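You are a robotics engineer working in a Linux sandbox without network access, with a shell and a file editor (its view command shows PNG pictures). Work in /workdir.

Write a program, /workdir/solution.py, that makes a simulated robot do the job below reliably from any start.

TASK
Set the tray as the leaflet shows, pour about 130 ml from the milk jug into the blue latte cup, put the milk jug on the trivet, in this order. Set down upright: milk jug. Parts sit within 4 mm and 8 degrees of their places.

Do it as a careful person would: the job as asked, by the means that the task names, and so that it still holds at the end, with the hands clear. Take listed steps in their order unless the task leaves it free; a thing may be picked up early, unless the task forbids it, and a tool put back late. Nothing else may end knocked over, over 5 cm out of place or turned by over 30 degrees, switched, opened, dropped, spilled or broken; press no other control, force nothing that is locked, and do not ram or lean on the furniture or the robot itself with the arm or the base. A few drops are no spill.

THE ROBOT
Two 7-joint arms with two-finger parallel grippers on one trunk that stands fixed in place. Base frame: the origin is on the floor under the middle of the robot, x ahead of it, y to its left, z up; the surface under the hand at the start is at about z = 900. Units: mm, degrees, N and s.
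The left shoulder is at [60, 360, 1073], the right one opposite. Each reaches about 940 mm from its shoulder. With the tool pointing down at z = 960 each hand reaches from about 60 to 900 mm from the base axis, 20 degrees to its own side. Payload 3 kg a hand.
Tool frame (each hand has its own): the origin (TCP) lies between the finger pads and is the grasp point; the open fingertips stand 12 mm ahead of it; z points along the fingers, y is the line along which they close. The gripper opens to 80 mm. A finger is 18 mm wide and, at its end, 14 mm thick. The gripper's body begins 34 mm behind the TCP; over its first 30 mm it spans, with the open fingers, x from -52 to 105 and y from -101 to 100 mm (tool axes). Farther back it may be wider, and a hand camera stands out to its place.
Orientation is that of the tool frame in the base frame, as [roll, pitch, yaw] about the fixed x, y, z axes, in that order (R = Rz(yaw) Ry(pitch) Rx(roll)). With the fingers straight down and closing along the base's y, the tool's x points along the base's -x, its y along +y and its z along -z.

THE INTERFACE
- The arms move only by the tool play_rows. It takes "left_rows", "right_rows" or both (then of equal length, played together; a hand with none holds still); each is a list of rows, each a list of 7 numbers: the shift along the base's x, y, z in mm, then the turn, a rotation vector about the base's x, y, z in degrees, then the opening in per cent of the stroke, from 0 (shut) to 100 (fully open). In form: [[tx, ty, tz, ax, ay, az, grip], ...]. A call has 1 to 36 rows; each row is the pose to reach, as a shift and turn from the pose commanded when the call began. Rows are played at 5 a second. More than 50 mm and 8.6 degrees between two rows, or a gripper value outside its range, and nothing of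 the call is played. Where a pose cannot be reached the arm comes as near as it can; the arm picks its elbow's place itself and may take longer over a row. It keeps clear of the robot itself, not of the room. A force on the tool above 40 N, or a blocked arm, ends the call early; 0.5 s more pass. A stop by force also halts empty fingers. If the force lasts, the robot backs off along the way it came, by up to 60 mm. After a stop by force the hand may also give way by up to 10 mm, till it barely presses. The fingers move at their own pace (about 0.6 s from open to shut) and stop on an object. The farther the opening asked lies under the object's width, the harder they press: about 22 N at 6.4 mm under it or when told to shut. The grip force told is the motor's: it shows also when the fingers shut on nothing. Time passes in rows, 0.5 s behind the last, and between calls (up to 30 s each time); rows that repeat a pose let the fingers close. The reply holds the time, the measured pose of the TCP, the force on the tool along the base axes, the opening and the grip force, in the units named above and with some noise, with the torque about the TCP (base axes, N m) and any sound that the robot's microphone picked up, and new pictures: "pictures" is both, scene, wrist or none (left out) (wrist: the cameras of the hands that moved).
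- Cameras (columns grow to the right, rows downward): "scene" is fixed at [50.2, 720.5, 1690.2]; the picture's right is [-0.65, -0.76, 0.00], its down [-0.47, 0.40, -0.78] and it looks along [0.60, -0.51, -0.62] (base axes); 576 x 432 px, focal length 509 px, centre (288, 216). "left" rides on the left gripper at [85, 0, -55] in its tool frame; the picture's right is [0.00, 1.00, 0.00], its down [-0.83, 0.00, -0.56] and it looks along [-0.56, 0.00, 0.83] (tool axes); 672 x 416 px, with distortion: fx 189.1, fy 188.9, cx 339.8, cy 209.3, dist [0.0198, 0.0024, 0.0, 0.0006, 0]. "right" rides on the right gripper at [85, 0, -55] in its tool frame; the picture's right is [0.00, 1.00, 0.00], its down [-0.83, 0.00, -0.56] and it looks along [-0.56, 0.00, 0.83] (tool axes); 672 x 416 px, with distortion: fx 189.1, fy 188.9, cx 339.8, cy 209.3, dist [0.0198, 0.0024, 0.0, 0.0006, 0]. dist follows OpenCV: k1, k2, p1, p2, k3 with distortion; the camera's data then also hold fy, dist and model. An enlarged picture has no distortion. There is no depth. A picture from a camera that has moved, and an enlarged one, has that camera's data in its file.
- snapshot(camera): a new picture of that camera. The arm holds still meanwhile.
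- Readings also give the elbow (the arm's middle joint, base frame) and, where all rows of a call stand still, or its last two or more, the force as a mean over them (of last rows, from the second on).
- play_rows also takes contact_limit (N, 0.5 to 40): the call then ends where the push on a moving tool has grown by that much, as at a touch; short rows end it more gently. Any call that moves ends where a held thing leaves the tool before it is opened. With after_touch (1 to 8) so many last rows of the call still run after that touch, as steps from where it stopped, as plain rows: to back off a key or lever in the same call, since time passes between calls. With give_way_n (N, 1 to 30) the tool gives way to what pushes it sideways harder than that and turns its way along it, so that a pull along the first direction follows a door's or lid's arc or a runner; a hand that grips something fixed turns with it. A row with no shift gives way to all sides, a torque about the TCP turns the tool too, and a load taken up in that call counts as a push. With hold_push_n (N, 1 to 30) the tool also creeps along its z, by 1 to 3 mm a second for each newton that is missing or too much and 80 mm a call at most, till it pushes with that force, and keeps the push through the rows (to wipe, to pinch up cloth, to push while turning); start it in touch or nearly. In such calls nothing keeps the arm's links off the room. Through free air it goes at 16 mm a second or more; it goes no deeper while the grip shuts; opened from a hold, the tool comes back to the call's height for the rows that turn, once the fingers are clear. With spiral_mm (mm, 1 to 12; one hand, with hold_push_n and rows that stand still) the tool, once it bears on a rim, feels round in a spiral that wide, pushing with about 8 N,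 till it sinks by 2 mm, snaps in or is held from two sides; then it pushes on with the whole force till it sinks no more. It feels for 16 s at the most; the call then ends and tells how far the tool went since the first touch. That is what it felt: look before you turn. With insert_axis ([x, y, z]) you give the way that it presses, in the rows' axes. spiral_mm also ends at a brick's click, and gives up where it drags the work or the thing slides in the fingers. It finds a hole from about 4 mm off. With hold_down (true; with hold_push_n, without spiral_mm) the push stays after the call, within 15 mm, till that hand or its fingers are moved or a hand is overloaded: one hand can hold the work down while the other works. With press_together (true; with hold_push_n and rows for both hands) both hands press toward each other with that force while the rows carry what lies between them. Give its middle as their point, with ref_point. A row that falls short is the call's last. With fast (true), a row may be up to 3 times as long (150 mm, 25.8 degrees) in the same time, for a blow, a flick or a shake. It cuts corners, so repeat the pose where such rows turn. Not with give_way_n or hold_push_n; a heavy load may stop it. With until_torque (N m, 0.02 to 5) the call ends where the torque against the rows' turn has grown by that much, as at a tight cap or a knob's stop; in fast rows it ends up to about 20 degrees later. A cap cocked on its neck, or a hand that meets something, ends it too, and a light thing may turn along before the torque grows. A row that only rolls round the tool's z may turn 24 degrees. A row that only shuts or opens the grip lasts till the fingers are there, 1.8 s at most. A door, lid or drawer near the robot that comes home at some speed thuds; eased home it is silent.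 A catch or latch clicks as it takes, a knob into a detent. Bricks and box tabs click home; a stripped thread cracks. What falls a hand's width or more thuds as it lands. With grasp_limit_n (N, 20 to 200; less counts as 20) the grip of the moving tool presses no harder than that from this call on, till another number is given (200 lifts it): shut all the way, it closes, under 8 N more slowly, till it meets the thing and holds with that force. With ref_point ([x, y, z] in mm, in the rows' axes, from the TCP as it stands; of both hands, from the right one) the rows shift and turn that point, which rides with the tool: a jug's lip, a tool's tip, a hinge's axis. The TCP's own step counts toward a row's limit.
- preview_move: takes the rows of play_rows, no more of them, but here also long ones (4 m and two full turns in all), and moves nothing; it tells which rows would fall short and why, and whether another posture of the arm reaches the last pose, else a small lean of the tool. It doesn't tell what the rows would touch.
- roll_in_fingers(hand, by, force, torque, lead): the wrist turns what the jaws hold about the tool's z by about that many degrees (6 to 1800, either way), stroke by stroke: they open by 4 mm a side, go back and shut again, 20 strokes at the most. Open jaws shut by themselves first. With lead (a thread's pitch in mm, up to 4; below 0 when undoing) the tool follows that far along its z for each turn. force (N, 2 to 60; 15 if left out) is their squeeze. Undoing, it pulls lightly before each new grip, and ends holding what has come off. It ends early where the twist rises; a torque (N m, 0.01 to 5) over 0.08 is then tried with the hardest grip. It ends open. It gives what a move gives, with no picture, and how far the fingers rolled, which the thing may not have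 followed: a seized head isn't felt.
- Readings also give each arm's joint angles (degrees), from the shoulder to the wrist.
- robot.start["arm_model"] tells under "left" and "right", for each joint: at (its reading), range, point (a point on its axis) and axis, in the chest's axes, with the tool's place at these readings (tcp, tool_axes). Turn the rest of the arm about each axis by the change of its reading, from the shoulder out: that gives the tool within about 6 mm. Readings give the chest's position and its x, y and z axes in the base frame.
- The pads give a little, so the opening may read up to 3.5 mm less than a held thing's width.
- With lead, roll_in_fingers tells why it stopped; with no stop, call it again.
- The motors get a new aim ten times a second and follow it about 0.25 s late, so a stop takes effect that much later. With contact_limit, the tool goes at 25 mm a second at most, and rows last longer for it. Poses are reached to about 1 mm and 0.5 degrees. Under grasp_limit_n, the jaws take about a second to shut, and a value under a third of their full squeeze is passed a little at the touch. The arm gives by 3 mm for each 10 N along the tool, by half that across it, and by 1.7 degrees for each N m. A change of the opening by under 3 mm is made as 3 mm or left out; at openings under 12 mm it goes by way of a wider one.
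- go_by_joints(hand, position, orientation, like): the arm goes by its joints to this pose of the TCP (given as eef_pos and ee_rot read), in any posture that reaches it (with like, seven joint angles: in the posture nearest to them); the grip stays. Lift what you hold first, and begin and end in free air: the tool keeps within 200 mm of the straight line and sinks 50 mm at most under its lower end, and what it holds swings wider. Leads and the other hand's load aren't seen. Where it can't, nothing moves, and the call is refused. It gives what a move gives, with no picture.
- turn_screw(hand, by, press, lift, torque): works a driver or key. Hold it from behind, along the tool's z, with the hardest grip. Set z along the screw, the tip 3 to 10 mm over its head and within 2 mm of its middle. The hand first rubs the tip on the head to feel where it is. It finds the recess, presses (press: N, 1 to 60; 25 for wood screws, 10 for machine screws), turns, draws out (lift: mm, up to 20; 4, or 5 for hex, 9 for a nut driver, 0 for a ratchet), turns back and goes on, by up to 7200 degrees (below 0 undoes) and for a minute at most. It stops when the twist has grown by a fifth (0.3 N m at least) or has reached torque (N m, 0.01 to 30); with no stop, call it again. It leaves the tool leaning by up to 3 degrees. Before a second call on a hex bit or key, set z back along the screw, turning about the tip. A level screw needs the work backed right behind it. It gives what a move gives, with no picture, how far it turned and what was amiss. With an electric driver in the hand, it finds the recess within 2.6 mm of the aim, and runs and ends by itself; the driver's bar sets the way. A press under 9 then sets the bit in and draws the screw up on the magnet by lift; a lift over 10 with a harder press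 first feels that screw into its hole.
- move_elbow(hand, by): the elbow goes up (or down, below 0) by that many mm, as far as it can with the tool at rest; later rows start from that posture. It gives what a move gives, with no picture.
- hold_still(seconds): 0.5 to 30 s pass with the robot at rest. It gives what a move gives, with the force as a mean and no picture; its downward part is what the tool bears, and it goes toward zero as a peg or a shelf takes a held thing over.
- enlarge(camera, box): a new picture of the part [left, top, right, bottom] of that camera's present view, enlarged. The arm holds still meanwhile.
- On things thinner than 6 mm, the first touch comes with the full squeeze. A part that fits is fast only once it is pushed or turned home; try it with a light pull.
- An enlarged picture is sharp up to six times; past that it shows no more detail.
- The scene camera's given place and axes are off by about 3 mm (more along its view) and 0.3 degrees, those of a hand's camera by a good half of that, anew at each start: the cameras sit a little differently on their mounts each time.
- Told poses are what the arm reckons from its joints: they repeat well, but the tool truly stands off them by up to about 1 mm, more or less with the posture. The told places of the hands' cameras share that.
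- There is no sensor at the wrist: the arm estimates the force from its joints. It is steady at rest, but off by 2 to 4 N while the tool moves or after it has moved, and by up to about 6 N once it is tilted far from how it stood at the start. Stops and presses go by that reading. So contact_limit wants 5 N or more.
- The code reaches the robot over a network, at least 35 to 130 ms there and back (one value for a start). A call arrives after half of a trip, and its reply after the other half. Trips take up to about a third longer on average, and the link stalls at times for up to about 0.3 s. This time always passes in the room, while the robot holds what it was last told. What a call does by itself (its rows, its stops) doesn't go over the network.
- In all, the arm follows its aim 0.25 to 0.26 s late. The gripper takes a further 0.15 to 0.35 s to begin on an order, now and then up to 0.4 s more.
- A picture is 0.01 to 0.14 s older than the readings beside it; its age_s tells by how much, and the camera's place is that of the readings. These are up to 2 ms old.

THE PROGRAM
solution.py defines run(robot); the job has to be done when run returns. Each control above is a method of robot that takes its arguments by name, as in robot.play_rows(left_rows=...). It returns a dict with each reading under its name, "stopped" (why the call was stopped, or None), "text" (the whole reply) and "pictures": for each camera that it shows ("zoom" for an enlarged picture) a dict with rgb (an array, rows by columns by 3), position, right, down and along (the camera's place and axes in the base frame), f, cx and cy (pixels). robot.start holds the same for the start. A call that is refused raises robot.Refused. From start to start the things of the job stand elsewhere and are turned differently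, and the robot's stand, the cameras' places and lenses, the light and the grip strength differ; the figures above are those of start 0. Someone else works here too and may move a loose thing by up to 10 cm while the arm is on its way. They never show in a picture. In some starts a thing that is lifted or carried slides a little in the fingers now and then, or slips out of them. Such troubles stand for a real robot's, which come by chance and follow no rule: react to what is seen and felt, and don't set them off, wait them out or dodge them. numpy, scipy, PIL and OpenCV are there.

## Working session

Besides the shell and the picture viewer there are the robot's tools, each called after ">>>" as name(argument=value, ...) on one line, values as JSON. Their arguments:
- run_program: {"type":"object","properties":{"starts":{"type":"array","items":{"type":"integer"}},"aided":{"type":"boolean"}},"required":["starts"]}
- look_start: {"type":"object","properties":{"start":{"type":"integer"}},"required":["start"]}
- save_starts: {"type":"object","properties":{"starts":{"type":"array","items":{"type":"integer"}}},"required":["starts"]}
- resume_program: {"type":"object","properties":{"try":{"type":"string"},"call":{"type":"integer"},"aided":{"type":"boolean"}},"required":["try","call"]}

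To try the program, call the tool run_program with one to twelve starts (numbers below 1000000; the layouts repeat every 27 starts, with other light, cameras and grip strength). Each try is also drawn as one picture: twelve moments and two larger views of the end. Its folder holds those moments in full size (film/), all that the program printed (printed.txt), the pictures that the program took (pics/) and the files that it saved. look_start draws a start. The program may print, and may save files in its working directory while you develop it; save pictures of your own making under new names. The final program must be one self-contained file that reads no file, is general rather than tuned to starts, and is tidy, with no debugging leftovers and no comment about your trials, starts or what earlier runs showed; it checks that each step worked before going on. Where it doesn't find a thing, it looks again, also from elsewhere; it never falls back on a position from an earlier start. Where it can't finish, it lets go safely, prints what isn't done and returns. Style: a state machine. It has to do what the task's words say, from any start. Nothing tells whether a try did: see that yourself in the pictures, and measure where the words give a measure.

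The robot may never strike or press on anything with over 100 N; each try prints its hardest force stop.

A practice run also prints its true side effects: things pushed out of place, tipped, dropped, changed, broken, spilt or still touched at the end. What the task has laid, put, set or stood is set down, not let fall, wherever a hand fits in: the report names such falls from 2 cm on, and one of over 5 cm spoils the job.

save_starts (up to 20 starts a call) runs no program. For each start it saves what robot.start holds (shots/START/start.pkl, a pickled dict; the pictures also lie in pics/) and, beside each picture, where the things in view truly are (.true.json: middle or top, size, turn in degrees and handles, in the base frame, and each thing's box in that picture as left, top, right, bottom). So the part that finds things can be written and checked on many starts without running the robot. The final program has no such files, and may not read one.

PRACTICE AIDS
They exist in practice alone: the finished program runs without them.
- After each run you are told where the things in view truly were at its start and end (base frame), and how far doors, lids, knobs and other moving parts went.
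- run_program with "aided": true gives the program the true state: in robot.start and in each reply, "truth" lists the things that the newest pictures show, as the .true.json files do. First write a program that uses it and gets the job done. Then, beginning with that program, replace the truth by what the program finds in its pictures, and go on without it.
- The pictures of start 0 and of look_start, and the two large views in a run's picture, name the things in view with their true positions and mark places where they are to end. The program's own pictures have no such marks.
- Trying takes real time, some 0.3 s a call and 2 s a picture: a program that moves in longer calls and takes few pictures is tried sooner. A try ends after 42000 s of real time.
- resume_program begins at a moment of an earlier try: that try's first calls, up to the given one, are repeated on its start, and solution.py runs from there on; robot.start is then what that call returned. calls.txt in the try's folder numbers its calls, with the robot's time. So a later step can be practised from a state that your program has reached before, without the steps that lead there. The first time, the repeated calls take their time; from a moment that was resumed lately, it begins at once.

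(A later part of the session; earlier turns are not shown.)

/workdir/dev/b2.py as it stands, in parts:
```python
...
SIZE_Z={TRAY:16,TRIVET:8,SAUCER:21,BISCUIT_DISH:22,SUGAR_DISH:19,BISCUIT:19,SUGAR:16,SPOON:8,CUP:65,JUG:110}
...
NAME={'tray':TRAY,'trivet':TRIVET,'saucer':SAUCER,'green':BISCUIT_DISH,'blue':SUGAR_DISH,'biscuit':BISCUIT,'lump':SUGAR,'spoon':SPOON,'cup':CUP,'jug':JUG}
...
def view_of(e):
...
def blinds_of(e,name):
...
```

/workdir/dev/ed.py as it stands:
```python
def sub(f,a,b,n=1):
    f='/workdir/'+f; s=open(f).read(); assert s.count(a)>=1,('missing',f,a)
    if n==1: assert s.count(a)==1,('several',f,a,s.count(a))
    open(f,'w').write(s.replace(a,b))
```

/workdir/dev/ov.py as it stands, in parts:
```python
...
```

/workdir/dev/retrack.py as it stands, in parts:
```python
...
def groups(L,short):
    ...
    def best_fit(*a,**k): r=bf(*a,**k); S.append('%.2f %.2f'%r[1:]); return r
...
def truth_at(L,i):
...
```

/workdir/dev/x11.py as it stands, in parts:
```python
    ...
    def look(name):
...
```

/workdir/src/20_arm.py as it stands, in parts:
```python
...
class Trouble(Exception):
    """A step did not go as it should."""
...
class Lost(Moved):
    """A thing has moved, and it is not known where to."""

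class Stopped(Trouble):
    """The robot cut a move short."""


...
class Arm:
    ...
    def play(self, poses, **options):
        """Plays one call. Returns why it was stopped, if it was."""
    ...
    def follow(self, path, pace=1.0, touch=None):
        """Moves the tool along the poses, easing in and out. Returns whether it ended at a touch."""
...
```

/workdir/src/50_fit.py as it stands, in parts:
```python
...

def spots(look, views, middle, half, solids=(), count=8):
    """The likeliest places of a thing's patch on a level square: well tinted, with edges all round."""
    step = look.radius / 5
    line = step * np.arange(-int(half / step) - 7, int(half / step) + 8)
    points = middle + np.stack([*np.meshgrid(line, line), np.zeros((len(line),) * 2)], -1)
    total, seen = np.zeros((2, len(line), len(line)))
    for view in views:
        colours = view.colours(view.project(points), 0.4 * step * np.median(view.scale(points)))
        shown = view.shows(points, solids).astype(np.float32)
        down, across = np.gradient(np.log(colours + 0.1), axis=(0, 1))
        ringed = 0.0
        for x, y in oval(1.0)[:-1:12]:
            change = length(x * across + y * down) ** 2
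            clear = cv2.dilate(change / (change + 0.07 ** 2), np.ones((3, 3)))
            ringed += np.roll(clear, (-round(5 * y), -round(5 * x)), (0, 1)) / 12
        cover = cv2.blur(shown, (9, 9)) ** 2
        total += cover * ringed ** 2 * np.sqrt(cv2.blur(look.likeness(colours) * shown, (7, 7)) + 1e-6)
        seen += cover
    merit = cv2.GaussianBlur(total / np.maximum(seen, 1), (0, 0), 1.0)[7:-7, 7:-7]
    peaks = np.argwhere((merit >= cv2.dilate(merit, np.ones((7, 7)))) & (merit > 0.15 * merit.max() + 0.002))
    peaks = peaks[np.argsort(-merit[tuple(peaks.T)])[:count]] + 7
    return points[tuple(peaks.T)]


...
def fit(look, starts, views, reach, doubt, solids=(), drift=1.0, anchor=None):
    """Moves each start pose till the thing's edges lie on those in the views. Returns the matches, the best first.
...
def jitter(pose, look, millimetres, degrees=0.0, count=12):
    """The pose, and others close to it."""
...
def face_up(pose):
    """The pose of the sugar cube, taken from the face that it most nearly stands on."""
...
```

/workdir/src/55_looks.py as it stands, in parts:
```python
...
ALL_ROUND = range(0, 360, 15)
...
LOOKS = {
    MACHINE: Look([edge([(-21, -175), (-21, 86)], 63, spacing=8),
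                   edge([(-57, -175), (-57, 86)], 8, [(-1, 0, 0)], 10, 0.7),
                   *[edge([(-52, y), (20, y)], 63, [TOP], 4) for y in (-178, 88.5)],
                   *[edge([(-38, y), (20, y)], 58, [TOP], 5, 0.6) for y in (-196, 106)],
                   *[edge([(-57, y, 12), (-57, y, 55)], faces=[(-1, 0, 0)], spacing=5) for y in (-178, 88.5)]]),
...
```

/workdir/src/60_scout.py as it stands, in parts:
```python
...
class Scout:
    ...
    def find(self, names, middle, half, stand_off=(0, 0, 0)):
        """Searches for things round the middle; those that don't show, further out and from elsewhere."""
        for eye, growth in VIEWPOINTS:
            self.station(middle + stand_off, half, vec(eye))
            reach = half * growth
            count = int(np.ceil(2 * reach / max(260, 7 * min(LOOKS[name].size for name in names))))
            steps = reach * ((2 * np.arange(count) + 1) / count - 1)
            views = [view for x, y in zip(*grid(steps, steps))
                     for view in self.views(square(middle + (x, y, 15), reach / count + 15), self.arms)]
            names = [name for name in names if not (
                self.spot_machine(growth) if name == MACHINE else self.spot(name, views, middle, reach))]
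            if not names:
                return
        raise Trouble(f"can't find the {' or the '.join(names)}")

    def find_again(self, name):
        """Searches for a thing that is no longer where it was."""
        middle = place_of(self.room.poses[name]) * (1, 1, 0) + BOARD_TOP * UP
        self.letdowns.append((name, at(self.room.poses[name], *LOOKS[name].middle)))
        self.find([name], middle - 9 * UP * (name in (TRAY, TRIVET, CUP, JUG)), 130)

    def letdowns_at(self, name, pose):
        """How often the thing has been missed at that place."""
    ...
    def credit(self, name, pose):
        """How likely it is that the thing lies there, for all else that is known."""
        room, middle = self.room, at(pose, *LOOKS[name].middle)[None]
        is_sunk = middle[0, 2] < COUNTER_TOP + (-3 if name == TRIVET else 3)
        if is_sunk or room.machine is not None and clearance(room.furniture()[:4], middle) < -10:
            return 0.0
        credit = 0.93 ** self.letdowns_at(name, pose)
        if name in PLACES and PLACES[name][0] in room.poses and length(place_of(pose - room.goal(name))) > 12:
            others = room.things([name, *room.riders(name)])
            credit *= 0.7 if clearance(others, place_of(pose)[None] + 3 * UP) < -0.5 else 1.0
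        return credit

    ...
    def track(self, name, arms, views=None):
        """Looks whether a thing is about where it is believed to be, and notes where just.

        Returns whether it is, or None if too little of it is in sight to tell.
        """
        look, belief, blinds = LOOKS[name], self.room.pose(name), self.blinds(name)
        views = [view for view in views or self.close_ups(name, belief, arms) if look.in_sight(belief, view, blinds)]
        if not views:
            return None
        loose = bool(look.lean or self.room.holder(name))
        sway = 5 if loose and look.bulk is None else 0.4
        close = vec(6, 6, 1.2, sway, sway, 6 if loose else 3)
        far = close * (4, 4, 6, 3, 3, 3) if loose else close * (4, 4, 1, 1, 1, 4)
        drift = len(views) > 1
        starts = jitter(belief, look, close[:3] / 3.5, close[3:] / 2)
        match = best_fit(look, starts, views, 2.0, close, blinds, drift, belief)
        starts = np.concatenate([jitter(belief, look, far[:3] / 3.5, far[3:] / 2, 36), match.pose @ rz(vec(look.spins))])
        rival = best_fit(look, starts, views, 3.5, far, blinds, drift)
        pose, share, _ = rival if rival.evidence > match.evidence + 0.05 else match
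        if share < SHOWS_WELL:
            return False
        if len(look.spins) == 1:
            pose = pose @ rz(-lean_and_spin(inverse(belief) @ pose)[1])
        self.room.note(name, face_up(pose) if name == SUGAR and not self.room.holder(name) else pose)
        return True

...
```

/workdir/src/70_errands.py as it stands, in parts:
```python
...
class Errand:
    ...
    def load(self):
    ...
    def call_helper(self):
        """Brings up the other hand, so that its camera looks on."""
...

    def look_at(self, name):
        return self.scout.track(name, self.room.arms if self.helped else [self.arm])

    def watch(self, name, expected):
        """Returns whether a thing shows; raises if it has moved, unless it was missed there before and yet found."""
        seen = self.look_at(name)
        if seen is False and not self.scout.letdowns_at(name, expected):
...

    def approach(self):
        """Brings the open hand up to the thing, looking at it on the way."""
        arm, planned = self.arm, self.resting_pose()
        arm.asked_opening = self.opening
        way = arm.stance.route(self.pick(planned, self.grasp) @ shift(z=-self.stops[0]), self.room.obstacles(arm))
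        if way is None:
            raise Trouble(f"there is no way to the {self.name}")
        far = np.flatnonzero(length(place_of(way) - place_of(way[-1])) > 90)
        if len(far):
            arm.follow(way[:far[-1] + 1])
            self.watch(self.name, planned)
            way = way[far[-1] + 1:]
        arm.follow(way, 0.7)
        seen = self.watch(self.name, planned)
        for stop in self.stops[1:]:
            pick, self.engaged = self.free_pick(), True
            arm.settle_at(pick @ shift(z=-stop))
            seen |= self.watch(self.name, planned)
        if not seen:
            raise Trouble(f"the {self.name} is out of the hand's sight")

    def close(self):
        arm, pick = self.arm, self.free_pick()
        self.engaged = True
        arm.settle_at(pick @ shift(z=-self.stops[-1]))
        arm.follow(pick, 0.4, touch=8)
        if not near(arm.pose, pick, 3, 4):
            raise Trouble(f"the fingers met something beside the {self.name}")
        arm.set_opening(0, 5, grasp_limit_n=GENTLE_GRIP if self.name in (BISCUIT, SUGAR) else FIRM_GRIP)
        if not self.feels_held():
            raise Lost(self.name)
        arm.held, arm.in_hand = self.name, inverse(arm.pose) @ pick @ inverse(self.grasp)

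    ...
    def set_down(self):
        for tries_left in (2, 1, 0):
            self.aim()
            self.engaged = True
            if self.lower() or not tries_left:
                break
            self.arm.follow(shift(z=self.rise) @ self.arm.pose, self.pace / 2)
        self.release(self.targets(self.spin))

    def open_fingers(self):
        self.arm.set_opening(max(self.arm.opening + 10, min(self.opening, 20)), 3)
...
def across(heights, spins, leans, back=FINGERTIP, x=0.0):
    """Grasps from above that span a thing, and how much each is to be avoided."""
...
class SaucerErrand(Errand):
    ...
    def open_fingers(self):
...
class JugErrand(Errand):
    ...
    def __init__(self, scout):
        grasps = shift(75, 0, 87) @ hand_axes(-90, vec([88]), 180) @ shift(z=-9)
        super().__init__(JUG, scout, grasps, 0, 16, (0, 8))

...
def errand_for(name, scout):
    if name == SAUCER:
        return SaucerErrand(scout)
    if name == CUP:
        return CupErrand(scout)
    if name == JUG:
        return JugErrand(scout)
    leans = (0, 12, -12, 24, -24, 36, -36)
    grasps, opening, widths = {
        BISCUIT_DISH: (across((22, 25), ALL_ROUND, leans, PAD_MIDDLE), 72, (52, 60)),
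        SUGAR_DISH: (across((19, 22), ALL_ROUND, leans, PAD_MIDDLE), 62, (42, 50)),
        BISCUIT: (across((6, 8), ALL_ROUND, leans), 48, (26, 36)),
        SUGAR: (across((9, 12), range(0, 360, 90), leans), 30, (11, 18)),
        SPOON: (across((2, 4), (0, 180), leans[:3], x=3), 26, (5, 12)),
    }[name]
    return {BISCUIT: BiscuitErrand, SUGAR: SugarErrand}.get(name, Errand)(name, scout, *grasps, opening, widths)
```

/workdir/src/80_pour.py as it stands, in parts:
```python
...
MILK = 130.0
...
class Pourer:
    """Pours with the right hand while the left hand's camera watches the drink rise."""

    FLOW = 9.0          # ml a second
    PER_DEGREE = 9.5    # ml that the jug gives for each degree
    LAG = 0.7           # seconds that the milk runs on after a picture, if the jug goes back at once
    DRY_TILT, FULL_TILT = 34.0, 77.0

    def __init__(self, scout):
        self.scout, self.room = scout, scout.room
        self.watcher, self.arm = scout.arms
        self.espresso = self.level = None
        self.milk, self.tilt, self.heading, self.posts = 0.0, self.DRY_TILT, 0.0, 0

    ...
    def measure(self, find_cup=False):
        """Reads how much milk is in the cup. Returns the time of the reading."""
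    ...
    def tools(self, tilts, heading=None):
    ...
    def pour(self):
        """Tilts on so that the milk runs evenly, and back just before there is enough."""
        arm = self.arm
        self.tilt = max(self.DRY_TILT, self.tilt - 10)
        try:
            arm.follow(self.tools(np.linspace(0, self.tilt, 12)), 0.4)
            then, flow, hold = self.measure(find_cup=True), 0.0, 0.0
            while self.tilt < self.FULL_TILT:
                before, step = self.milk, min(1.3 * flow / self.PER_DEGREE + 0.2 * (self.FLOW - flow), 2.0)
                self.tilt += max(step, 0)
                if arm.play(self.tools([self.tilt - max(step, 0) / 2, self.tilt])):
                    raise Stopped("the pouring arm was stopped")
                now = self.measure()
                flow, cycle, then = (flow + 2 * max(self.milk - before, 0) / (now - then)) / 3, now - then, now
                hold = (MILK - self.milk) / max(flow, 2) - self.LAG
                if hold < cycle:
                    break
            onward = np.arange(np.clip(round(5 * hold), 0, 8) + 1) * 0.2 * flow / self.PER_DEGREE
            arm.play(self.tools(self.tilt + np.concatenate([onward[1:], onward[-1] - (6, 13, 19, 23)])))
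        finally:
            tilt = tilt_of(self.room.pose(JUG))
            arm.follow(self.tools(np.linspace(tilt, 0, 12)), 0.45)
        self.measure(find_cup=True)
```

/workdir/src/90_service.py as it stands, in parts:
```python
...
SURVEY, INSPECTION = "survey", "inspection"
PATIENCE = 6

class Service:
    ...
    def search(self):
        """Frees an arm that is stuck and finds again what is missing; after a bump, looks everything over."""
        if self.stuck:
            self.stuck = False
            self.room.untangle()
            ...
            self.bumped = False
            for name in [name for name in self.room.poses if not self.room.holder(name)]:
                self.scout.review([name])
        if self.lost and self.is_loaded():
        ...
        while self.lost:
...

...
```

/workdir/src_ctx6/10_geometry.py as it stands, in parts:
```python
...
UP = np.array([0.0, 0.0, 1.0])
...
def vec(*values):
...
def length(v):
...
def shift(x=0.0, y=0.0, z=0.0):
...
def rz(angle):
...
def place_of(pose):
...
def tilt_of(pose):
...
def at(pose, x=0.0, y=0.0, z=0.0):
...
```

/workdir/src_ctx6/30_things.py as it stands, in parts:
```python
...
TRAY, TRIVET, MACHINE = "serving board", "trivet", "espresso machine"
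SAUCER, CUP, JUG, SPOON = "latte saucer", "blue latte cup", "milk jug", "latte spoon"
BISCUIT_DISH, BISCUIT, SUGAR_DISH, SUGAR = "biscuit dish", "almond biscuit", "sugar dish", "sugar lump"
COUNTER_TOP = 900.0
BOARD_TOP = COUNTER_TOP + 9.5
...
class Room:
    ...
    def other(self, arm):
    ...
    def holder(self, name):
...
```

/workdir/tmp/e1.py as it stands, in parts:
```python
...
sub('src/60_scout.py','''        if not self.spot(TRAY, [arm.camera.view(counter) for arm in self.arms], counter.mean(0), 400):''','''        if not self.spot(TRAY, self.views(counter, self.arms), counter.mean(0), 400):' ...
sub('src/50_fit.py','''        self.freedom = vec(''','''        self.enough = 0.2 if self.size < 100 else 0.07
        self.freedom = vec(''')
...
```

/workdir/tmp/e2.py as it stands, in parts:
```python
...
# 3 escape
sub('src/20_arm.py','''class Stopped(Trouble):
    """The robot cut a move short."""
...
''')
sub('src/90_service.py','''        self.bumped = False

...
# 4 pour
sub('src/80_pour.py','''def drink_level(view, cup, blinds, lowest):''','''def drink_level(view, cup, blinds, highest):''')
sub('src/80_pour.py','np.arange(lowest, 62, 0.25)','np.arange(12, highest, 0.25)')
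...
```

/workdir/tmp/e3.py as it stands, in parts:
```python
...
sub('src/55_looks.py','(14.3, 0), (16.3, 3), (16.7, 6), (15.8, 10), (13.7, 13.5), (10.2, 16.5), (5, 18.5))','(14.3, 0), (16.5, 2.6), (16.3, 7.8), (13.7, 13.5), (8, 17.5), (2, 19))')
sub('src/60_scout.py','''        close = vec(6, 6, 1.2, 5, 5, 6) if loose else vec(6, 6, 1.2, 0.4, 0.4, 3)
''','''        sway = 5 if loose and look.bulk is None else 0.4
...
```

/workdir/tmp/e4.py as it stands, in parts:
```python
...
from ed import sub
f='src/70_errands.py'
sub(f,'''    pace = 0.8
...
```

```bash
cd /workdir && grep -h "spoon" runs/026_start30/dev.txt | head -3 | cut -c1-150; grep -h "spot spoon" runs/02[56]*/dev.txt runs/018*/dev.txt | cut -c17-140; python3 dev/gr.py saucer 017 018 026 | cut -c1-170; awk '$1>=56 && $1<=63' runs/026_start28/dev.txt | cut -c1-140;  python3 dev/gr.py cup 018 026 | cut -c1-170
```

```text
 42   44.0   #35 spot spoon True 0.59! 0.34! 0.32! 0.31! | 0.60! err [  2.9  -2.8 -10.3] tilt 0.4/0 yaw -0.4 cpu 9.4
172  249.6   TRUTH MOVED spoon [440.0, -97.0, 923.0] [441.0, -101.0, 923.0] yaw -90.0 -89.0 tilt 0
231  340.8 approach spoon left o 25.2 q [  3   2  26 130  -1  48  28]
 spot spoon True 0.72* 0.40! 0.38! 0.38! | 0.66* err [ 0.1 -0.4 -3.9] tilt 0.3/0 yaw 0.4 cpu 10.0
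 spot spoon True 0.71* 0.36! 0.34! 0.34! | 0.68* err [-0.1 -0.4  1. ] tilt 0.6/0 yaw -0.5 cpu 11.8
 spot spoon True 0.72* 0.33! 0.32! 0.32! | 0.68* err [-1.8 -0.8 -1.7] tilt 0.1/0 yaw 0.0 cpu 8.2
 spot spoon True 0.66* 0.34! 0.34! 0.34! | 0.66* err [ 0.2  0.3 -0.3] tilt 0.3/0 yaw -0.6 cpu 11.2
 spot spoon True 0.69* 0.43! 0.42! 0.32! | 0.71* err [-0.7  0.4  0.6] tilt 0.3/0 yaw 0.3 cpu 11.1
 spot spoon True 0.67* 0.37! 0.33! 0.28! | 0.69* err [-0.3 -0.5 -0.6] tilt 0.2/0 yaw -0.8 cpu 10.7
 spot spoon True 0.59! 0.34! 0.32! 0.31! | 0.60! err [  2.9  -2.8 -10.3] tilt 0.4/0 yaw -0.4 cpu 9.4
 spot spoon True 0.70* 0.39! 0.38! 0.37! | 0.69* err [ 0.1  0.8 -2.3] tilt 0.6/0 yaw -0.1 cpu 11.1
 spot spoon True 0.70* 0.31! 0.31! 0.27! | 0.70* err [-0.8 -1.9 -1.9] tilt 0.3/0 yaw -0.3 cpu 10.2
 spot spoon True 0.73* 0.39! 0.36! 0.31! | 0.71* err [ 0.5  0.4 -4.1] tilt 0.6/0 yaw -0.1 cpu 10.1
 spot spoon True 0.68! 0.40! 0.37! 0.30! | 0.65* err [-1.2  0.3 -0.3] tilt 0.1/0 yaw -0.2 cpu 8.4
 spot spoon True 0.72* 0.34! 0.34! 0.32! | 0.69* err [-1.5 -0.7 -3.2] tilt 0.5/0 yaw 0.0 cpu 7.8
 spot spoon True 0.73* 0.36! 0.34! 0.29! | 0.70* err [ 1.9 -1.1 -1. ] tilt 0.6/0 yaw 0.6 cpu 8.8
017_start0 79 r tilt 0 z 920.0 hand tilt 26 y-tilt 26 tip-centre(tool) [ -0.7 -53.5 -31.4] o 7.2 gf 22.2 dF [-2.  3. -2.] -> o 0.8 22.2
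017_start18 79 r tilt 0 z 920.0 hand tilt 26 y-tilt -26 tip-centre(tool) [ -0.1  54.8 -31.3] o 7.4 gf 26.1 dF [ 1. -1. -1.] -> o 0.7 26.2
017_start5 78 r tilt 0 z 920.0 hand tilt 26 y-tilt -26 tip-centre(tool) [ -0.5  54.6 -32.4] o 8.0 gf 34.6 dF [-1. -1. -2.] -> o 1.0 33.7
017_start5 99 r tilt 0 z 921.0 hand tilt 26 y-tilt -26 tip-centre(tool) [ -0.1  53.3 -33.9] o 5.5 gf 34.2 dF [-3. -2. -2.] -> o 0.8 33.8
018_start13 71 r tilt 15 z 917.0 hand tilt 15 y-tilt -13 tip-centre(tool) [  1.5  53.7 -31. ] o 6.3 gf 38.1 dF [-2. -1. -2.] -> o 0.7 38.9
018_start18 59 r tilt 0 z 920.0 hand tilt 26 y-tilt -26 tip-centre(tool) [  0.5  54.3 -33.3] o 6.7 gf 26.1 dF [ 1. -2. -0.] -> o 0.7 26.2
018_start3 63 r tilt 0 z 920.0 hand tilt 26 y-tilt -26 tip-centre(tool) [  0.   53.3 -30.5] o 7.7 gf 36.1 dF [ 1. -2. -3.] -> o 0.6 36.1
018_start5 58 l tilt 0 z 920.0 hand tilt 26 y-tilt 26 tip-centre(tool) [  0.9 -53.3 -32.7] o 7.5 gf 33.9 dF [ 1.  3. -1.] -> o 1.0 33.9
018_start5 93 l tilt 0 z 926.0 hand tilt 26 y-tilt 26 tip-centre(tool) [ -0.2 -54.6 -31.8] o 7.0 gf 33.6 dF [-0.  1. -1.] -> o 1.0 33.5
026_start27 58 r tilt 0 z 920.0 hand tilt 26 y-tilt 26 tip-centre(tool) [ -0.4 -53.7 -32.5] o 7.4 gf 31.2 dF [ 2.  1. -3.] -> o 1.0 31.1
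026_start28 61 r tilt 0 z 920.0 hand tilt 26 y-tilt -26 tip-centre(tool) [ -0.4  53.7 -32.5] o 4.6 gf 34.1 dF [-2. -1. -2.] -> o 0.0 26.5
026_start28 85 r tilt 0 z 920.0 hand tilt 26 y-tilt -26 tip-centre(tool) [  0.3  54.5 -32.2] o 6.5 gf 33.5 dF [ 1. -2. -4.] -> o 0.6 34.5
026_start29 75 r tilt 0 z 920.0 hand tilt 26 y-tilt -26 tip-centre(tool) [  0.6  54.1 -31.6] o 8.4 gf 25.6 dF [-0. -1. -1.] -> o 1.2 25.3
026_start30 62 r tilt 0 z 920.0 hand tilt 26 y-tilt -26 tip-centre(tool) [ -0.4  53.7 -31.9] o 6.8 gf 35.2 dF [ 1. -2. -3.] -> o 0.4 34.7
026_start31 58 r tilt 0 z 920.0 hand tilt 26 y-tilt -26 tip-centre(tool) [  0.3  53.6 -31.2] o 6.8 gf 39.1 dF [-1. -2. -3.] -> o 0.7 38.7
026_start33 61 r tilt 0 z 920.0 hand tilt 26 y-tilt 26 tip-centre(tool) [  0.1 -54.5 -31.9] o 7.4 gf 29.0 dF [ 1.  1. -2.] -> o 1.2 29.1
 56   91.2   #44 track saucer r True 0.80/0.52/0.80/0.52 moved 1.2 err [-0.1  1.4  0.5] tilt 0.3/0 
 58   93.3   #45 track saucer r True 0.75/0.42/0.76/0.43 moved 1.0 err [-0.2  0.7 -0. ] tilt 0.4/0 
 61   95.8   #46 track saucer r True 0.72/0.39/0.72/0.39 moved 0.5 err [0.  0.5 0.4] tilt 0.4/0 
 61   95.8 take saucer right o 19.8 q [ 30  22  13 108 -39  55  20]
018_start13 238 l tilt 0 z 932.0 hand tilt 26 y-tilt -10 tip-centre(tool) [ 29.3  40.3 -14.2] o 5.2 gf 38.1 dF [-0.  0. -0.] -> o 5.2 38.0
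018_start18 239 l tilt 0 z 932.0 hand tilt 37 y-tilt 10 tip-centre(tool) [  7.  -32.4 -25.2] o 5.3 gf 26.4 dF [ 0.  1. -1.] -> o 5.3 25.9
018_start3 232 r tilt 0 z 932.0 hand tilt 26 y-tilt -10 tip-centre(tool) [ 25.   54.  -19.7] o 5.8 gf 36.1 dF [-0.  1.  1.] -> o 5.8 36.2
018_start5 235 l tilt 0 z 932.0 hand tilt 26 y-tilt -10 tip-centre(tool) [ 28.6  39.4 -15.9] o 5.2 gf 33.7 dF [ 1. -1. -0.] -> o 5.2 33.7
026_start27 204 r tilt 0 z 932.0 hand tilt 26 y-tilt -10 tip-centre(tool) [ 27.6  51.7 -17.6] o 5.0 gf 31.0 dF [ 1. -1. -0.] -> o 5.0 30.9
026_start28 252 l tilt 0 z 932.0 hand tilt 26 y-tilt -10 tip-centre(tool) [ 29.5  41.1 -16.4] o 5.7 gf 33.7 dF [-1.  1. -0.] -> o 5.7 33.8
026_start29 357 r tilt 0 z 932.0 hand tilt 37 y-tilt -10 tip-centre(tool) [ 32.7  52.2 -11.9] o 5.3 gf 24.7 dF [ 1. -1. -0.] -> o 5.3 25.2
026_start30 276 r tilt 0 z 932.0 hand tilt 26 y-tilt -10 tip-centre(tool) [ 25.8  53.8 -20. ] o 6.0 gf 34.9 dF [ 0. -1. -0.] -> o 6.0 34.8
026_start31 222 r tilt 0 z 932.0 hand tilt 37 y-tilt -10 tip-centre(tool) [ 32.2  54.7 -13.1] o 6.0 gf 39.0 dF [-0.  0.  0.] -> o 6.0 39.1
026_start33 248 r tilt 0 z 932.0 hand tilt 37 y-tilt -10 tip-centre(tool) [ 33.5  51.  -13.3] o 5.1 gf 28.7 dF [ 1. -1. -0.] -> o 5.1 29.7
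```

```bash
cd /workdir/dev && export OMP_NUM_THREADS=1 OPENBLAS_NUM_THREADS=1 && cat > ../tmp/h1.py <<'E'
import sys; sys.path.insert(0,'/workdir/dev')
from retrack import *
np.set_printoptions(precision=1)
for r in ['018_start13','018_start18','018_start3','018_start5']+['026_start%d'%s for s in (27,28,29,30,31,33)]:
    L=load(r)
    for short in ('green','blue'):
        n=NAME[short]; look=LOOKS[n]
        for k,g in enumerate([g for g in groups(L,short) if n in L[g[0]]['held']][:2]):
            e=L[g[0]]; t=truth_at(L,g[-1])[n]; B=e['beliefs'][n]; V=[view_of(L[i]) for i in g]; bl=blinds_of(e,n)
            close=vec(6,6,1.2,5,5,6); E=lambda P: length((at(P,0,0,SIZE_Z[n]/2)-vec(t['centre']))[:2])
            m=best_fit(look,jitter(B,look,close[:3]/3.5,close[3:]/2),V,2.0,close,bl,False,B)
            s=fit(look,B[None],V,1.0,close/3,bl,0,B)[0]
            print(r[4:],short,k,'belief %.1f'%E(B),'match %.1f ev %.2f tilt %.1f'%(E(m.pose),m.evidence,tilt_of(m.pose)),'still %.1f ev %.2f tilt %.1f'%(E(s.pose),s.evidence,tilt_of(s.pose)),t['tilt'])
E
python3 ../tmp/h1.py
```

```text
start13 green 0 belief 0.4 match 1.0 ev 0.28 tilt 25.3 still 0.5 ev 0.27 tilt 26.2 25
start13 green 1 belief 1.0 match 0.7 ev 0.24 tilt 1.1 still 0.7 ev 0.24 tilt 0.7 1
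start13 blue 0 belief 0.9 match 0.4 ev 0.33 tilt 0.9 still 0.3 ev 0.32 tilt 0.9 0
start13 blue 1 belief 0.8 match 0.7 ev 0.30 tilt 1.6 still 0.8 ev 0.29 tilt 0.1 1
start18 green 0 belief 0.7 match 0.2 ev 0.28 tilt 1.1 still 0.1 ev 0.28 tilt 1.2 0
start18 green 1 belief 1.4 match 3.4 ev 0.24 tilt 7.0 still 2.0 ev 0.14 tilt 2.2 6
start18 blue 0 belief 1.1 match 1.0 ev 0.32 tilt 0.1 still 0.9 ev 0.31 tilt 0.1 1
start18 blue 1 belief 1.9 match 1.4 ev 0.28 tilt 0.5 still 1.7 ev 0.27 tilt 0.4 1
start3 green 0 belief 0.8 match 0.6 ev 0.28 tilt 25.9 still 0.4 ev 0.25 tilt 26.6 26
start3 green 1 belief 0.5 match 0.8 ev 0.25 tilt 1.5 still 0.7 ev 0.24 tilt 0.7 2
start3 blue 0 belief 0.6 match 0.7 ev 0.33 tilt 27.9 still 0.6 ev 0.32 tilt 27.8 29
start3 blue 1 belief 0.1 match 0.3 ev 0.29 tilt 0.6 still 0.2 ev 0.28 tilt 0.4 2
start5 green 0 belief 0.6 match 0.5 ev 0.25 tilt 0.2 still 0.7 ev 0.25 tilt 0.2 1
start5 green 1 belief 0.7 match 0.7 ev 0.25 tilt 1.1 still 0.7 ev 0.25 tilt 0.7 1
start5 blue 0 belief 1.6 match 1.5 ev 0.40 tilt 31.7 still 1.5 ev 0.39 tilt 31.5 31
start5 blue 1 belief 0.5 match 0.7 ev 0.40 tilt 1.1 still 0.7 ev 0.39 tilt 0.4 1
start27 green 0 belief 1.4 match 0.2 ev 0.24 tilt 1.1 still 1.1 ev 0.25 tilt 0.4 0
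start27 green 1 belief 0.6 match 0.7 ev 0.25 tilt 1.3 still 0.3 ev 0.25 tilt 0.1 1
start27 blue 0 belief 0.7 match 0.6 ev 0.31 tilt 1.1 still 0.5 ev 0.31 tilt 1.1 1
start27 blue 1 belief 1.3 match 0.8 ev 0.31 tilt 0.5 still 1.0 ev 0.31 tilt 0.4 0
start28 green 0 belief 1.0 match 0.9 ev 0.24 tilt 0.8 still 0.8 ev 0.24 tilt 0.7 1
start28 green 1 belief 0.6 match 1.0 ev 0.23 tilt 0.2 still 1.1 ev 0.23 tilt 0.2 1
start28 blue 0 belief 0.7 match 0.9 ev 0.32 tilt 1.1 still 0.8 ev 0.31 tilt 1.0 0
start28 blue 1 belief 1.3 match 0.9 ev 0.29 tilt 0.5 still 0.8 ev 0.29 tilt 0.5 1
start29 green 0 belief 0.3 match 0.4 ev 0.27 tilt 0.9 still 0.1 ev 0.26 tilt 1.1 0
start29 green 1 belief 0.2 match 2.6 ev 0.25 tilt 2.6 still 0.3 ev 0.21 tilt 0.4 1
start29 blue 0 belief 0.4 match 0.8 ev 0.33 tilt 0.6 still 0.8 ev 0.32 tilt 0.5 0
start29 blue 1 belief 0.5 match 0.5 ev 0.25 tilt 0.6 still 0.2 ev 0.24 tilt 0.7 1
start30 green 0 belief 0.5 match 0.9 ev 0.23 tilt 27.2 still 0.7 ev 0.23 tilt 27.6 27
start30 green 1 belief 0.8 match 1.1 ev 0.22 tilt 1.0 still 1.0 ev 0.21 tilt 0.4 2
start30 blue 0 belief 0.8 match 0.7 ev 0.31 tilt 29.2 still 0.6 ev 0.30 tilt 29.0 31
start30 blue 1 belief 0.6 match 0.4 ev 0.25 tilt 0.3 still 0.2 ev 0.25 tilt 0.2 1
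start31 green 0 belief 0.1 match 0.8 ev 0.26 tilt 0.9 still 0.5 ev 0.24 tilt 1.0 0
start31 green 1 belief 0.8 match 2.2 ev 0.23 tilt 2.6 still 0.7 ev 0.20 tilt 0.1 1
start31 blue 0 belief 0.3 match 0.7 ev 0.30 tilt 1.2 still 0.5 ev 0.30 tilt 1.2 0
start31 blue 1 belief 0.8 match 0.4 ev 0.29 tilt 0.2 still 0.3 ev 0.29 tilt 0.2 1
start33 green 0 belief 0.3 match 1.0 ev 0.21 tilt 1.5 still 1.0 ev 0.20 tilt 1.4 0
start33 green 1 belief 0.3 match 0.9 ev 0.25 tilt 0.8 still 0.6 ev 0.22 tilt 0.4 1
```

```bash
cd /workdir/dev && export OMP_NUM_THREADS=1 OPENBLAS_NUM_THREADS=1 && rm -rf ../src_ctx8a && cp -r ../src ../src_ctx8a && python3 - <<'E'
from ed import sub
# tracking
sub('src/60_scout.py','''        far = close * (4, 4, 6, 3, 3, 3) if loose else close * (4, 4, 1, 1, 1, 4)
''','''        far = close * (4, 4, 6, 3, 3, 3) if loose else close * (4, 4, look.freedom[2], 1, 1, 4)
''')
sub('src/60_scout.py','''        starts = np.concatenate([jitter(belief, look, far[:3] / 3.5, far[3:] / 2, 36), match.pose @ rz(vec(look.spins))])
''','''        if self.room.holder(name) and look.size < 40:
            still = fit(look, belief[None], views, 1.0, close / 3, blinds, drift)[0]
            match = match if match.evidence > still.evidence + 0.06 else still
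        starts = jitter(belief, look, far[:3] / 3.5, far[3:] / 2, 36)
        starts = np.concatenate([starts, match.pose @ rz(vec(look.spins))])
''')
E
python3 retrack.py 026_start30 spoon belief 7;  python3 retrack.py 026_start31 spoon belief 3; python3 retrack.py 018_start13 spoon belief 3;  python3 retrack.py 025_start20 jug belief 6
```

```text
[116] l True [] err [ 0.  -2.2 -3. ] tilt 0.4/0 yaw 0.2
[117] l True [] err [-0.3 -3.5 -9. ] tilt 0.4/0 yaw 0.5
[118] l True [] err [-0.3 -0.6 -1.1] tilt 0.4/0 yaw 0.4
[119] l True [] err [-0.  -0.5 -1.6] tilt 0.8/0 yaw 0.4
[120] l True [] err [-0.4 -0.5 -1.1] tilt 0.4/0 yaw 0.5
[121] l True [] err [-0.1 -0.5 -1.3] tilt 0.4/0 yaw 0.4
[122] l True [] err [-0.1 -0.6 -1. ] tilt 0.4/0 yaw 0.4
[96] l True [] err [ 0.7 -0.8 -2.3] tilt 0.6/0 yaw 0.1
[97] l True [] err [-0.3 -0.2 -2.1] tilt 0.6/0 yaw 0.1
[98] l True [] err [-0.3 -0.2 -1.4] tilt 0.6/0 yaw 0.1
[106] r True [] err [ 1.7  2.  -4.2] tilt 0.6/0 yaw -0.1
[107] r True [] err [ 0.4  2.1 -3.7] tilt 0.6/0 yaw -0.1
[108] r True [] err [ 0.2  3.4 -3.4] tilt 0.5/0 yaw -0.1
[60] l True [] err [ 0.   0.6 -0.1] tilt 0.3/0 yaw 0.0
[61] l True [] err [0.  0.8 0.8] tilt 0.3/0 yaw 0.1
[62] l True [] err [-0.4  1.   0.7] tilt 0.2/0 yaw 0.6
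[63] r True [] err [-2.1 -1.7 -0.1] tilt 0.3/0 yaw 1.1
[64] r True [] err [-0.1 -0.2 -0.5] tilt 0.2/0 yaw 1.4
[65] r True [] err [ 0.5  0.6 -0.7] tilt 0.1/0 yaw 1.4
```

```bash
cd /workdir/dev && export OMP_NUM_THREADS=1 OPENBLAS_NUM_THREADS=1 && python3 - <<'E'
from ed import sub
sub('src/60_scout.py','''        close = vec(6, 6, 1.2, sway, sway, 6 if loose else 3)
        far = close * (4, 4, 6, 3, 3, 3) if loose else close * (4, 4, look.freedom[2], 1, 1, 4)
''','''        close = vec(6, 6, 4 if name == SPOON else 1.2, sway, sway, 6 if loose else 3)
        far = vec(24, 24, look.freedom[2], *close[3:] * (3 if loose else (1, 1, 4)))
''')
E
python3 retrack.py 026_start30 spoon belief 9;  python3 retrack.py 026_start31 spoon belief 6; python3 retrack.py 018_start13 spoon belief 6;  python3 retrack.py 026_start28 spoon belief 6; python3 ov.py 018_start13 spoon 106 107 108
```

```text
[116] l True [] err [ 0.5 -4.5 -5.9] tilt 0.4/0 yaw 0.2
[117] l True [] err [-0.3 -3.4 -8.6] tilt 0.4/0 yaw 0.5
[118] l True [] err [-0.3 -0.8 -1.7] tilt 0.4/0 yaw 0.5
[119] l True [] err [-0.  -0.4 -1.6] tilt 0.4/0 yaw 0.4
[120] l True [] err [-0.4 -0.7 -1.5] tilt 0.4/0 yaw 0.5
[121] l True [] err [-0.2 -0.7 -2.4] tilt 0.4/0 yaw 0.4
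[122] l True [] err [-0.1 -0.7 -1.4] tilt 0.4/0 yaw 0.4
[123] l True [] err [-0.2 -0.3 -1.1] tilt 0.4/0 yaw -0.2
[125] l True [] err [-0.6 -0.7 -1. ] tilt 2.8/3 yaw 0.1
[96] l True [] err [ 0.6 -0.7 -2.2] tilt 0.6/0 yaw 0.1
[97] l True [] err [-0.3 -0.2 -1.9] tilt 0.6/0 yaw 0.1
[98] l True [] err [-0.3 -0.  -1. ] tilt 0.6/0 yaw 0.1
[99] l True [] err [ 0.7 -0.4 -1.7] tilt 0.2/0 yaw 0.0
[101] l True [] err [ 0.3  0.  -1. ] tilt 0.1/0 yaw 0.4
[103] l True [] err [ 0.3 -0.1 -0.7] tilt 0.1/0 yaw -0.1
[106] r True [] err [ 1.7  2.1 -4.3] tilt 0.6/0 yaw -0.1
[107] r True [] err [ 0.4  0.5 -2.1] tilt 0.5/0 yaw -0.1
[108] r True [] err [ 0.2  3.  -3.1] tilt 0.5/0 yaw -0.2
[109] r True [] err [-0.1  2.2 -1.4] tilt 0.7/0 yaw -0.5
[111] r True [] err [-0.2 -0.2 -0.6] tilt 0.6/1 yaw 0.3
[113] r True [] err [ 0.8 -1.8 -0.2] tilt 0.1/0 yaw -0.1
[106] l True [] err [ 0.2 -1.2 -1. ] tilt 0.3/0 yaw 0.4
[107] l True [] err [ 0.2 -0.1 -0.9] tilt 0.3/0 yaw 0.5
[108] l True [] err [ 0.4 -0.2 -0.6] tilt 0.3/0 yaw 0.5
[109] l True [] err [-0.1 -0.  -0.4] tilt 0.2/0 yaw 0.4
[111] l True [] err [-0.3 -0.2 -0.2] tilt 0.3/0 yaw 0.6
[113] l True [] err [ 0.1  0.2 -0.4] tilt 0.0/0 yaw 0.0
```

```bash
cd /workdir/dev && export OMP_NUM_THREADS=1 OPENBLAS_NUM_THREADS=1 && python3 - <<'E'
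from ed import sub
# 1 lump search
sub('src/50_fit.py','def spots(look, views, middle, half, solids=(), count=8):','def spots(look, views, middle, half, solids=()):')
sub('src/50_fit.py','[:count]] + 7','[:8 if look.radius > 10 else 22]] + 7')
sub('src/60_scout.py','''        credit = 0.93 ** self.letdowns_at(name, pose)
''','''        credit = 0.93 ** self.letdowns_at(name, pose)
        if name == SUGAR and tilt_of(face_up(pose)) > 8:
            credit *= 0.7
''')
sub('src/60_scout.py','''        """Searches for a thing that is no longer where it was."""
        middle = place_of(self.room.poses[name]) * (1, 1, 0) + BOARD_TOP * UP
        self.letdowns.append((name, at(self.room.poses[name], *LOOKS[name].middle)))
        self.find([name], middle - 9 * UP * (name in (TRAY, TRIVET, CUP, JUG)), 130)
''','''        """Searches for a thing that is no longer where it was: near there, and then all over the counter."""
        poses = self.room.poses
        self.letdowns.append((name, at(poses[name], *LOOKS[name].middle)))
        height = UP * (COUNTER_TOP if name in (TRAY, TRIVET, CUP, JUG) else BOARD_TOP)
        try:
            self.find([name], place_of(poses[name]) * (1, 1, 0) + height, 130)
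        except Missing:
            self.find([name], place_of(poses[TRAY]) * (1, 1, 0) + (30, -250, 0) + height, 280)
''')
sub('src/60_scout.py','''raise Trouble(f"can't find the''','''raise Missing(f"can't find the''')
sub('src/20_arm.py','''class Stopped(Trouble):
    """The robot cut a move short."""
''','''class Missing(Trouble):
    """A search has found nothing."""


class Stopped(Trouble):
    """The robot cut a move short."""
''')
# 2 biscuit
sub('src/70_errands.py','''        BISCUIT: (across((6, 8), ALL_ROUND, leans), 48, (26, 36)),''','''        BISCUIT: (across((3, 4.5, 6), range(0, 360, 5), (*leans, 48, -48)), 48, (29, 36)),''')
# 3 helper after a failed lowering
sub('src/70_errands.py','''            self.arm.follow(shift(z=self.rise) @ self.arm.pose, self.pace / 2)
        self.release''','''            self.arm.follow(shift(z=self.rise) @ self.arm.pose, self.pace / 2)
            self.engaged = False
            self.call_helper()
        self.release''')
# 5
sub('src/70_errands.py','''            raise Trouble(f"the {self.name} is out of the hand's sight")''','''            raise Lost(self.name)''')
# 8
sub('src/70_errands.py','''grasps, 0, 16, (0, 8))''','''grasps, 0, 16, (1.5, 8))''')
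sub('src/70_errands.py','''    def approach(self):
        """A high elbow''','''    def look_at(self, name):
        """The jug hides the trivet from its own hand. The helper's errors are the same for both, and cancel."""
        return self.scout.track(name, [self.room.other(self.arm) if self.helped else self.arm])

    def approach(self):
        """A high elbow''')
E
grep -n "def release" -A12 ../src/70_errands.py
```

```text
247:    def release(self, pose):
248-        """Opens the hand and draws it back, leaving the thing at that pose."""
249-        if self.arm.held:
250-            self.arm.held, self.arm.in_hand, self.room.poses[self.name] = None, EMPTY, pose
251-        if self.engaged:
252-            self.engaged = False
253-            if self.arm.asked_opening == 0:
254-                self.open_fingers()
255-            self.arm.follow(self.arm.pose @ shift(z=-self.stops[0]), 0.4)
256-
257-    def withdraw(self):
258-        """Takes the load back over the place that it came from."""
259-        if self.lifted is not None:
```

```bash
cd /workdir/dev && cat > pf.py <<'E'
# pf.py RUNprefix.. : after-run of the first pour against filtered readings
import re,glob,sys,pickle,numpy as np
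S=[]
for d in sorted(sum([glob.glob(f'/workdir/runs/{p}*') for p in sys.argv[1:]],[])):
    R=[(int(m[1]),float(m[2]),float(m[3]),float(m[4])) for m in re.finditer(r'^ *(\d+) +([\d.]+) +#\d+ level \S+ clear \S+ milk (\S+) tilt (\S+)',open(d+'/dev.txt').read(),re.M)]
    k=next((i for i in range(3,len(R)) if R[i][3]<10),None)
    if k is None: continue
    T={t['n']:t for t in pickle.load(open(d+'/trace.pkl','rb'))}
    S.append((d[14:],R[1:k],0.2*(T[R[k-1][0]+1]['args']['right_rows'][1]-4),R[k][2]))
for a,b in ((1,0.67),(0.7,0.4),(0.6,0.3),(0.5,0.2),(0.6,0.2),(0.4,0.1)):
    X=[]
    for name,R,hold,final in S:
        m,f=R[0][2],0
        for p,q in zip(R,R[1:]):
            dt=q[1]-p[1]; s=q[2]-m-f*dt; m+=f*dt+a*s; f=max(f+b*s/dt,0)
        X.append((m,f,hold,final))
    m,f,h,fin=np.array(X).T; lag=np.mean(fin-m-f*h)/f.mean(); print(a,b,'lag %.2f sd %.1f'%(lag,np.std(fin-m-f*(h+lag))),'flow',f.round(0))
print(fin,fin.mean())
E
python3 pf.py 018 026
```

```text
1 0.67 lag 0.45 sd 3.9 flow [10. 13.  9.  9. 11. 11. 13. 11.  7. 11.]
0.7 0.4 lag 0.56 sd 4.5 flow [10. 10.  9.  9.  9. 11. 11. 10.  7. 11.]
0.6 0.3 lag 0.51 sd 4.7 flow [10. 10. 10. 10.  9. 10. 10. 11.  7. 11.]
0.5 0.2 lag 0.36 sd 4.5 flow [11. 10. 11. 11. 10. 10. 10. 11.  8. 11.]
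0.6 0.2 lag 0.44 sd 4.3 flow [11. 10. 10. 11. 10. 10. 11. 11.  8. 11.]
0.4 0.1 lag 0.46 sd 3.5 flow [11. 11. 11. 11. 10. 11. 11. 11.  9. 11.]
[122.4 134.  126.2 132.3 129.2 125.1 129.5 119.5 134.3 129.3] 128.18
```

```bash
cd /workdir/dev && export OMP_NUM_THREADS=1 OPENBLAS_NUM_THREADS=1 && python3 - <<'E'
from ed import sub
sub('src/80_pour.py','''            then, flow, hold = self.measure(find_cup=True), 0.0, 0.0
            while self.tilt < self.FULL_TILT:
                before, step = self.milk, min(1.3 * flow / self.PER_DEGREE + 0.2 * (self.FLOW - flow), 2.0)
                self.tilt += max(step, 0)
                if arm.play(self.tools([self.tilt - max(step, 0) / 2, self.tilt])):
                    raise Stopped("the pouring arm was stopped")
                now = self.measure()
                flow, cycle, then = (flow + 2 * max(self.milk - before, 0) / (now - then)) / 3, now - then, now
                hold = (MILK - self.milk) / max(flow, 2) - self.LAG
                if hold < cycle:
''','''            then = self.measure(find_cup=True)
            milk, flow, hold = self.milk, 0.0, 0.0
            while self.tilt < self.FULL_TILT:
                step = np.clip(1.3 * flow / self.PER_DEGREE + 0.2 * (self.FLOW - flow), 0, 2)
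                self.tilt += step
                if arm.play(self.tools([self.tilt - step / 2, self.tilt])):
                    raise Stopped("the pouring arm was stopped")
                now = self.measure()
                cycle, then = now - then, now
                surprise = self.milk - milk - flow * cycle
                milk, flow = milk + flow * cycle + 0.6 * surprise, max(flow + 0.2 * surprise / cycle, 0)
                hold = (MILK - milk) / max(flow, 2) - self.LAG
                if hold < cycle:
''')
sub('src/80_pour.py','LAG = 0.7           #','LAG = 0.45          #')
sub('src/80_pour.py','"""Tilts on so that the milk runs evenly, and back just before there is enough."""','"""Tilts on so that the milk runs evenly, and back just before there is enough. Ripples are smoothed out."""')
sub('src/70_errands.py','''        if self.engaged:
            self.engaged = False
            if self.arm.asked_opening == 0:
                self.open_fingers()
            self.arm''','''        if self.arm.asked_opening == 0:
            self.open_fingers()
        if self.engaged:
            self.engaged = False
            self.arm''')
sub('src/90_service.py','''if not self.room.holder(name)]:
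                self.scout.review''','''if not self.room.holder(name) and name not in self.lost]:
                self.scout.review''')
sub('src/90_service.py','PATIENCE = 6','PATIENCE = 8')
E
cd .. && bash dev/build.sh && cat dev/pt.sh && bash dev/pt.sh 2>&1 | tail -30
```

```text
cd /workdir; export OMP_NUM_THREADS=1 OPENBLAS_NUM_THREADS=1
(python3 ${1:-dev/plan_test.py} $(seq 0 13) > tmp/o1 2>&1 &  python3 ${1:-dev/plan_test.py} $(seq 14 26) > tmp/o2 2>&1; wait); cat tmp/o1 tmp/o2 | cut -c1-200 | uniq | sed 's/Done, with.*//' | paste -s -d' ' | sed 's/ calls [0-9]* relax [0-9]* t [0-9]* cpu \([0-9]*\) */\n/g; s/  */ /g' | cut -c1-330
0 r26 r0 r2 r0 r0 r0 r26 r30 r0 r88 hd -20.0 strain 0.4
1 r26 r0 r0 l0 l0 l0 l26 l0 r88 hd -10.0 strain 0.3
2 r26 r0 r1 l0 l0 r0 r37 r0 r88 hd 0.0 strain 0.2
3 r26 r10 r3 r30 l0 l0 r26 r0 r0 r88 hd -5.0 strain 0.1
4 r26 r0 r0 r0 l0 l0 r26 r42 r0 r88 hd -10.0 strain 0.7
5 trivet: there is no way to take the trivet trivet: there is no way to take the trivet l26 r12 r12 r31 l0 l0 l26 l0 r88 hd -15.0 strain 0.4
6 r26 l0 r0 r28 r0 r0 r37 r42 r0 r88 hd -15.0 strain 0.9
7 r26 r0 r6 r0 r0 r0 r26 r0 r0 r88 hd -20.0 strain 0.3
8 r26 r0 r0 r0 r15 r0 l26 l0 r88 hd -15.0 strain 0.2
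9 r26 r0 r0 r0 r0 r0 r26 r42 r0 r88 hd -15.0 strain 0.3
10 r26 r4 r0 r36 l0 r0 l26 r42 l0 r88 hd -15.0 strain 0.2
11 r26 r0 r1 r9 r0 l0 r37 r0 r0 r88 hd -10.0 strain 0.2
12 r26 r0 r0 r0 r0 r0 l16 r42 l0 r88 hd -15.0 strain 0.4
13 r17 r9 r0 r0 l0 r0 l26 l42 r0 r88 hd -10.0 strain 0.3
14 r26 r12 r12 r5 l0 l0 l26 r42 l0 r88 hd -10.0 strain 0.7
15 r26 r22 r12 r0 r0 r0 r26 r15 r0 r88 hd -15.0 strain 0.2
16 trivet: there is no way to take the trivet trivet: there is no way to take the trivet l26 [r post True 255] r8 l12 l0 l12 r0 l26 l0 r88 hd -15.0 strain 1.0
17 r26 r0 l6 r0 r0 l0 l26 l0 r88 hd -15.0 strain 0.5
18 r26 r0 r0 l0 r0 l0 l37 [r post True 230] r42 r0 r88 hd -10.0 strain 0.3
19 r26 r0 r0 l0 r16 l0 r37 r0 r0 r88 hd -10.0 strain 0.2
20 r26 r0 r5 r0 r0 l0 l26 r42 l0 r88 hd -15.0 strain 0.6
21 l26 r0 r2 r44 r0 r0 l26 r30 r0 r88 hd -10.0 strain 0.6
22 r26 l0 r0 r0 l0 l0 r37 r0 r0 r88 hd -10.0 strain 0.3
23 r26 r0 r0 r0 r0 l0 l26 r42 l0 r88 hd -15.0 strain 0.8
24 r26 r0 r0 r0 l0 l0 r26 r0 r88 hd -10.0 strain 0.6
25 r26 r19 r0 r0 r0 l0 l26 r42 r0 r88 hd -10.0 strain 0.4
26 r26 r0 r0 l40 l0 l0 l37 r30 l0 r88 hd -15.0 strain 0.7
```

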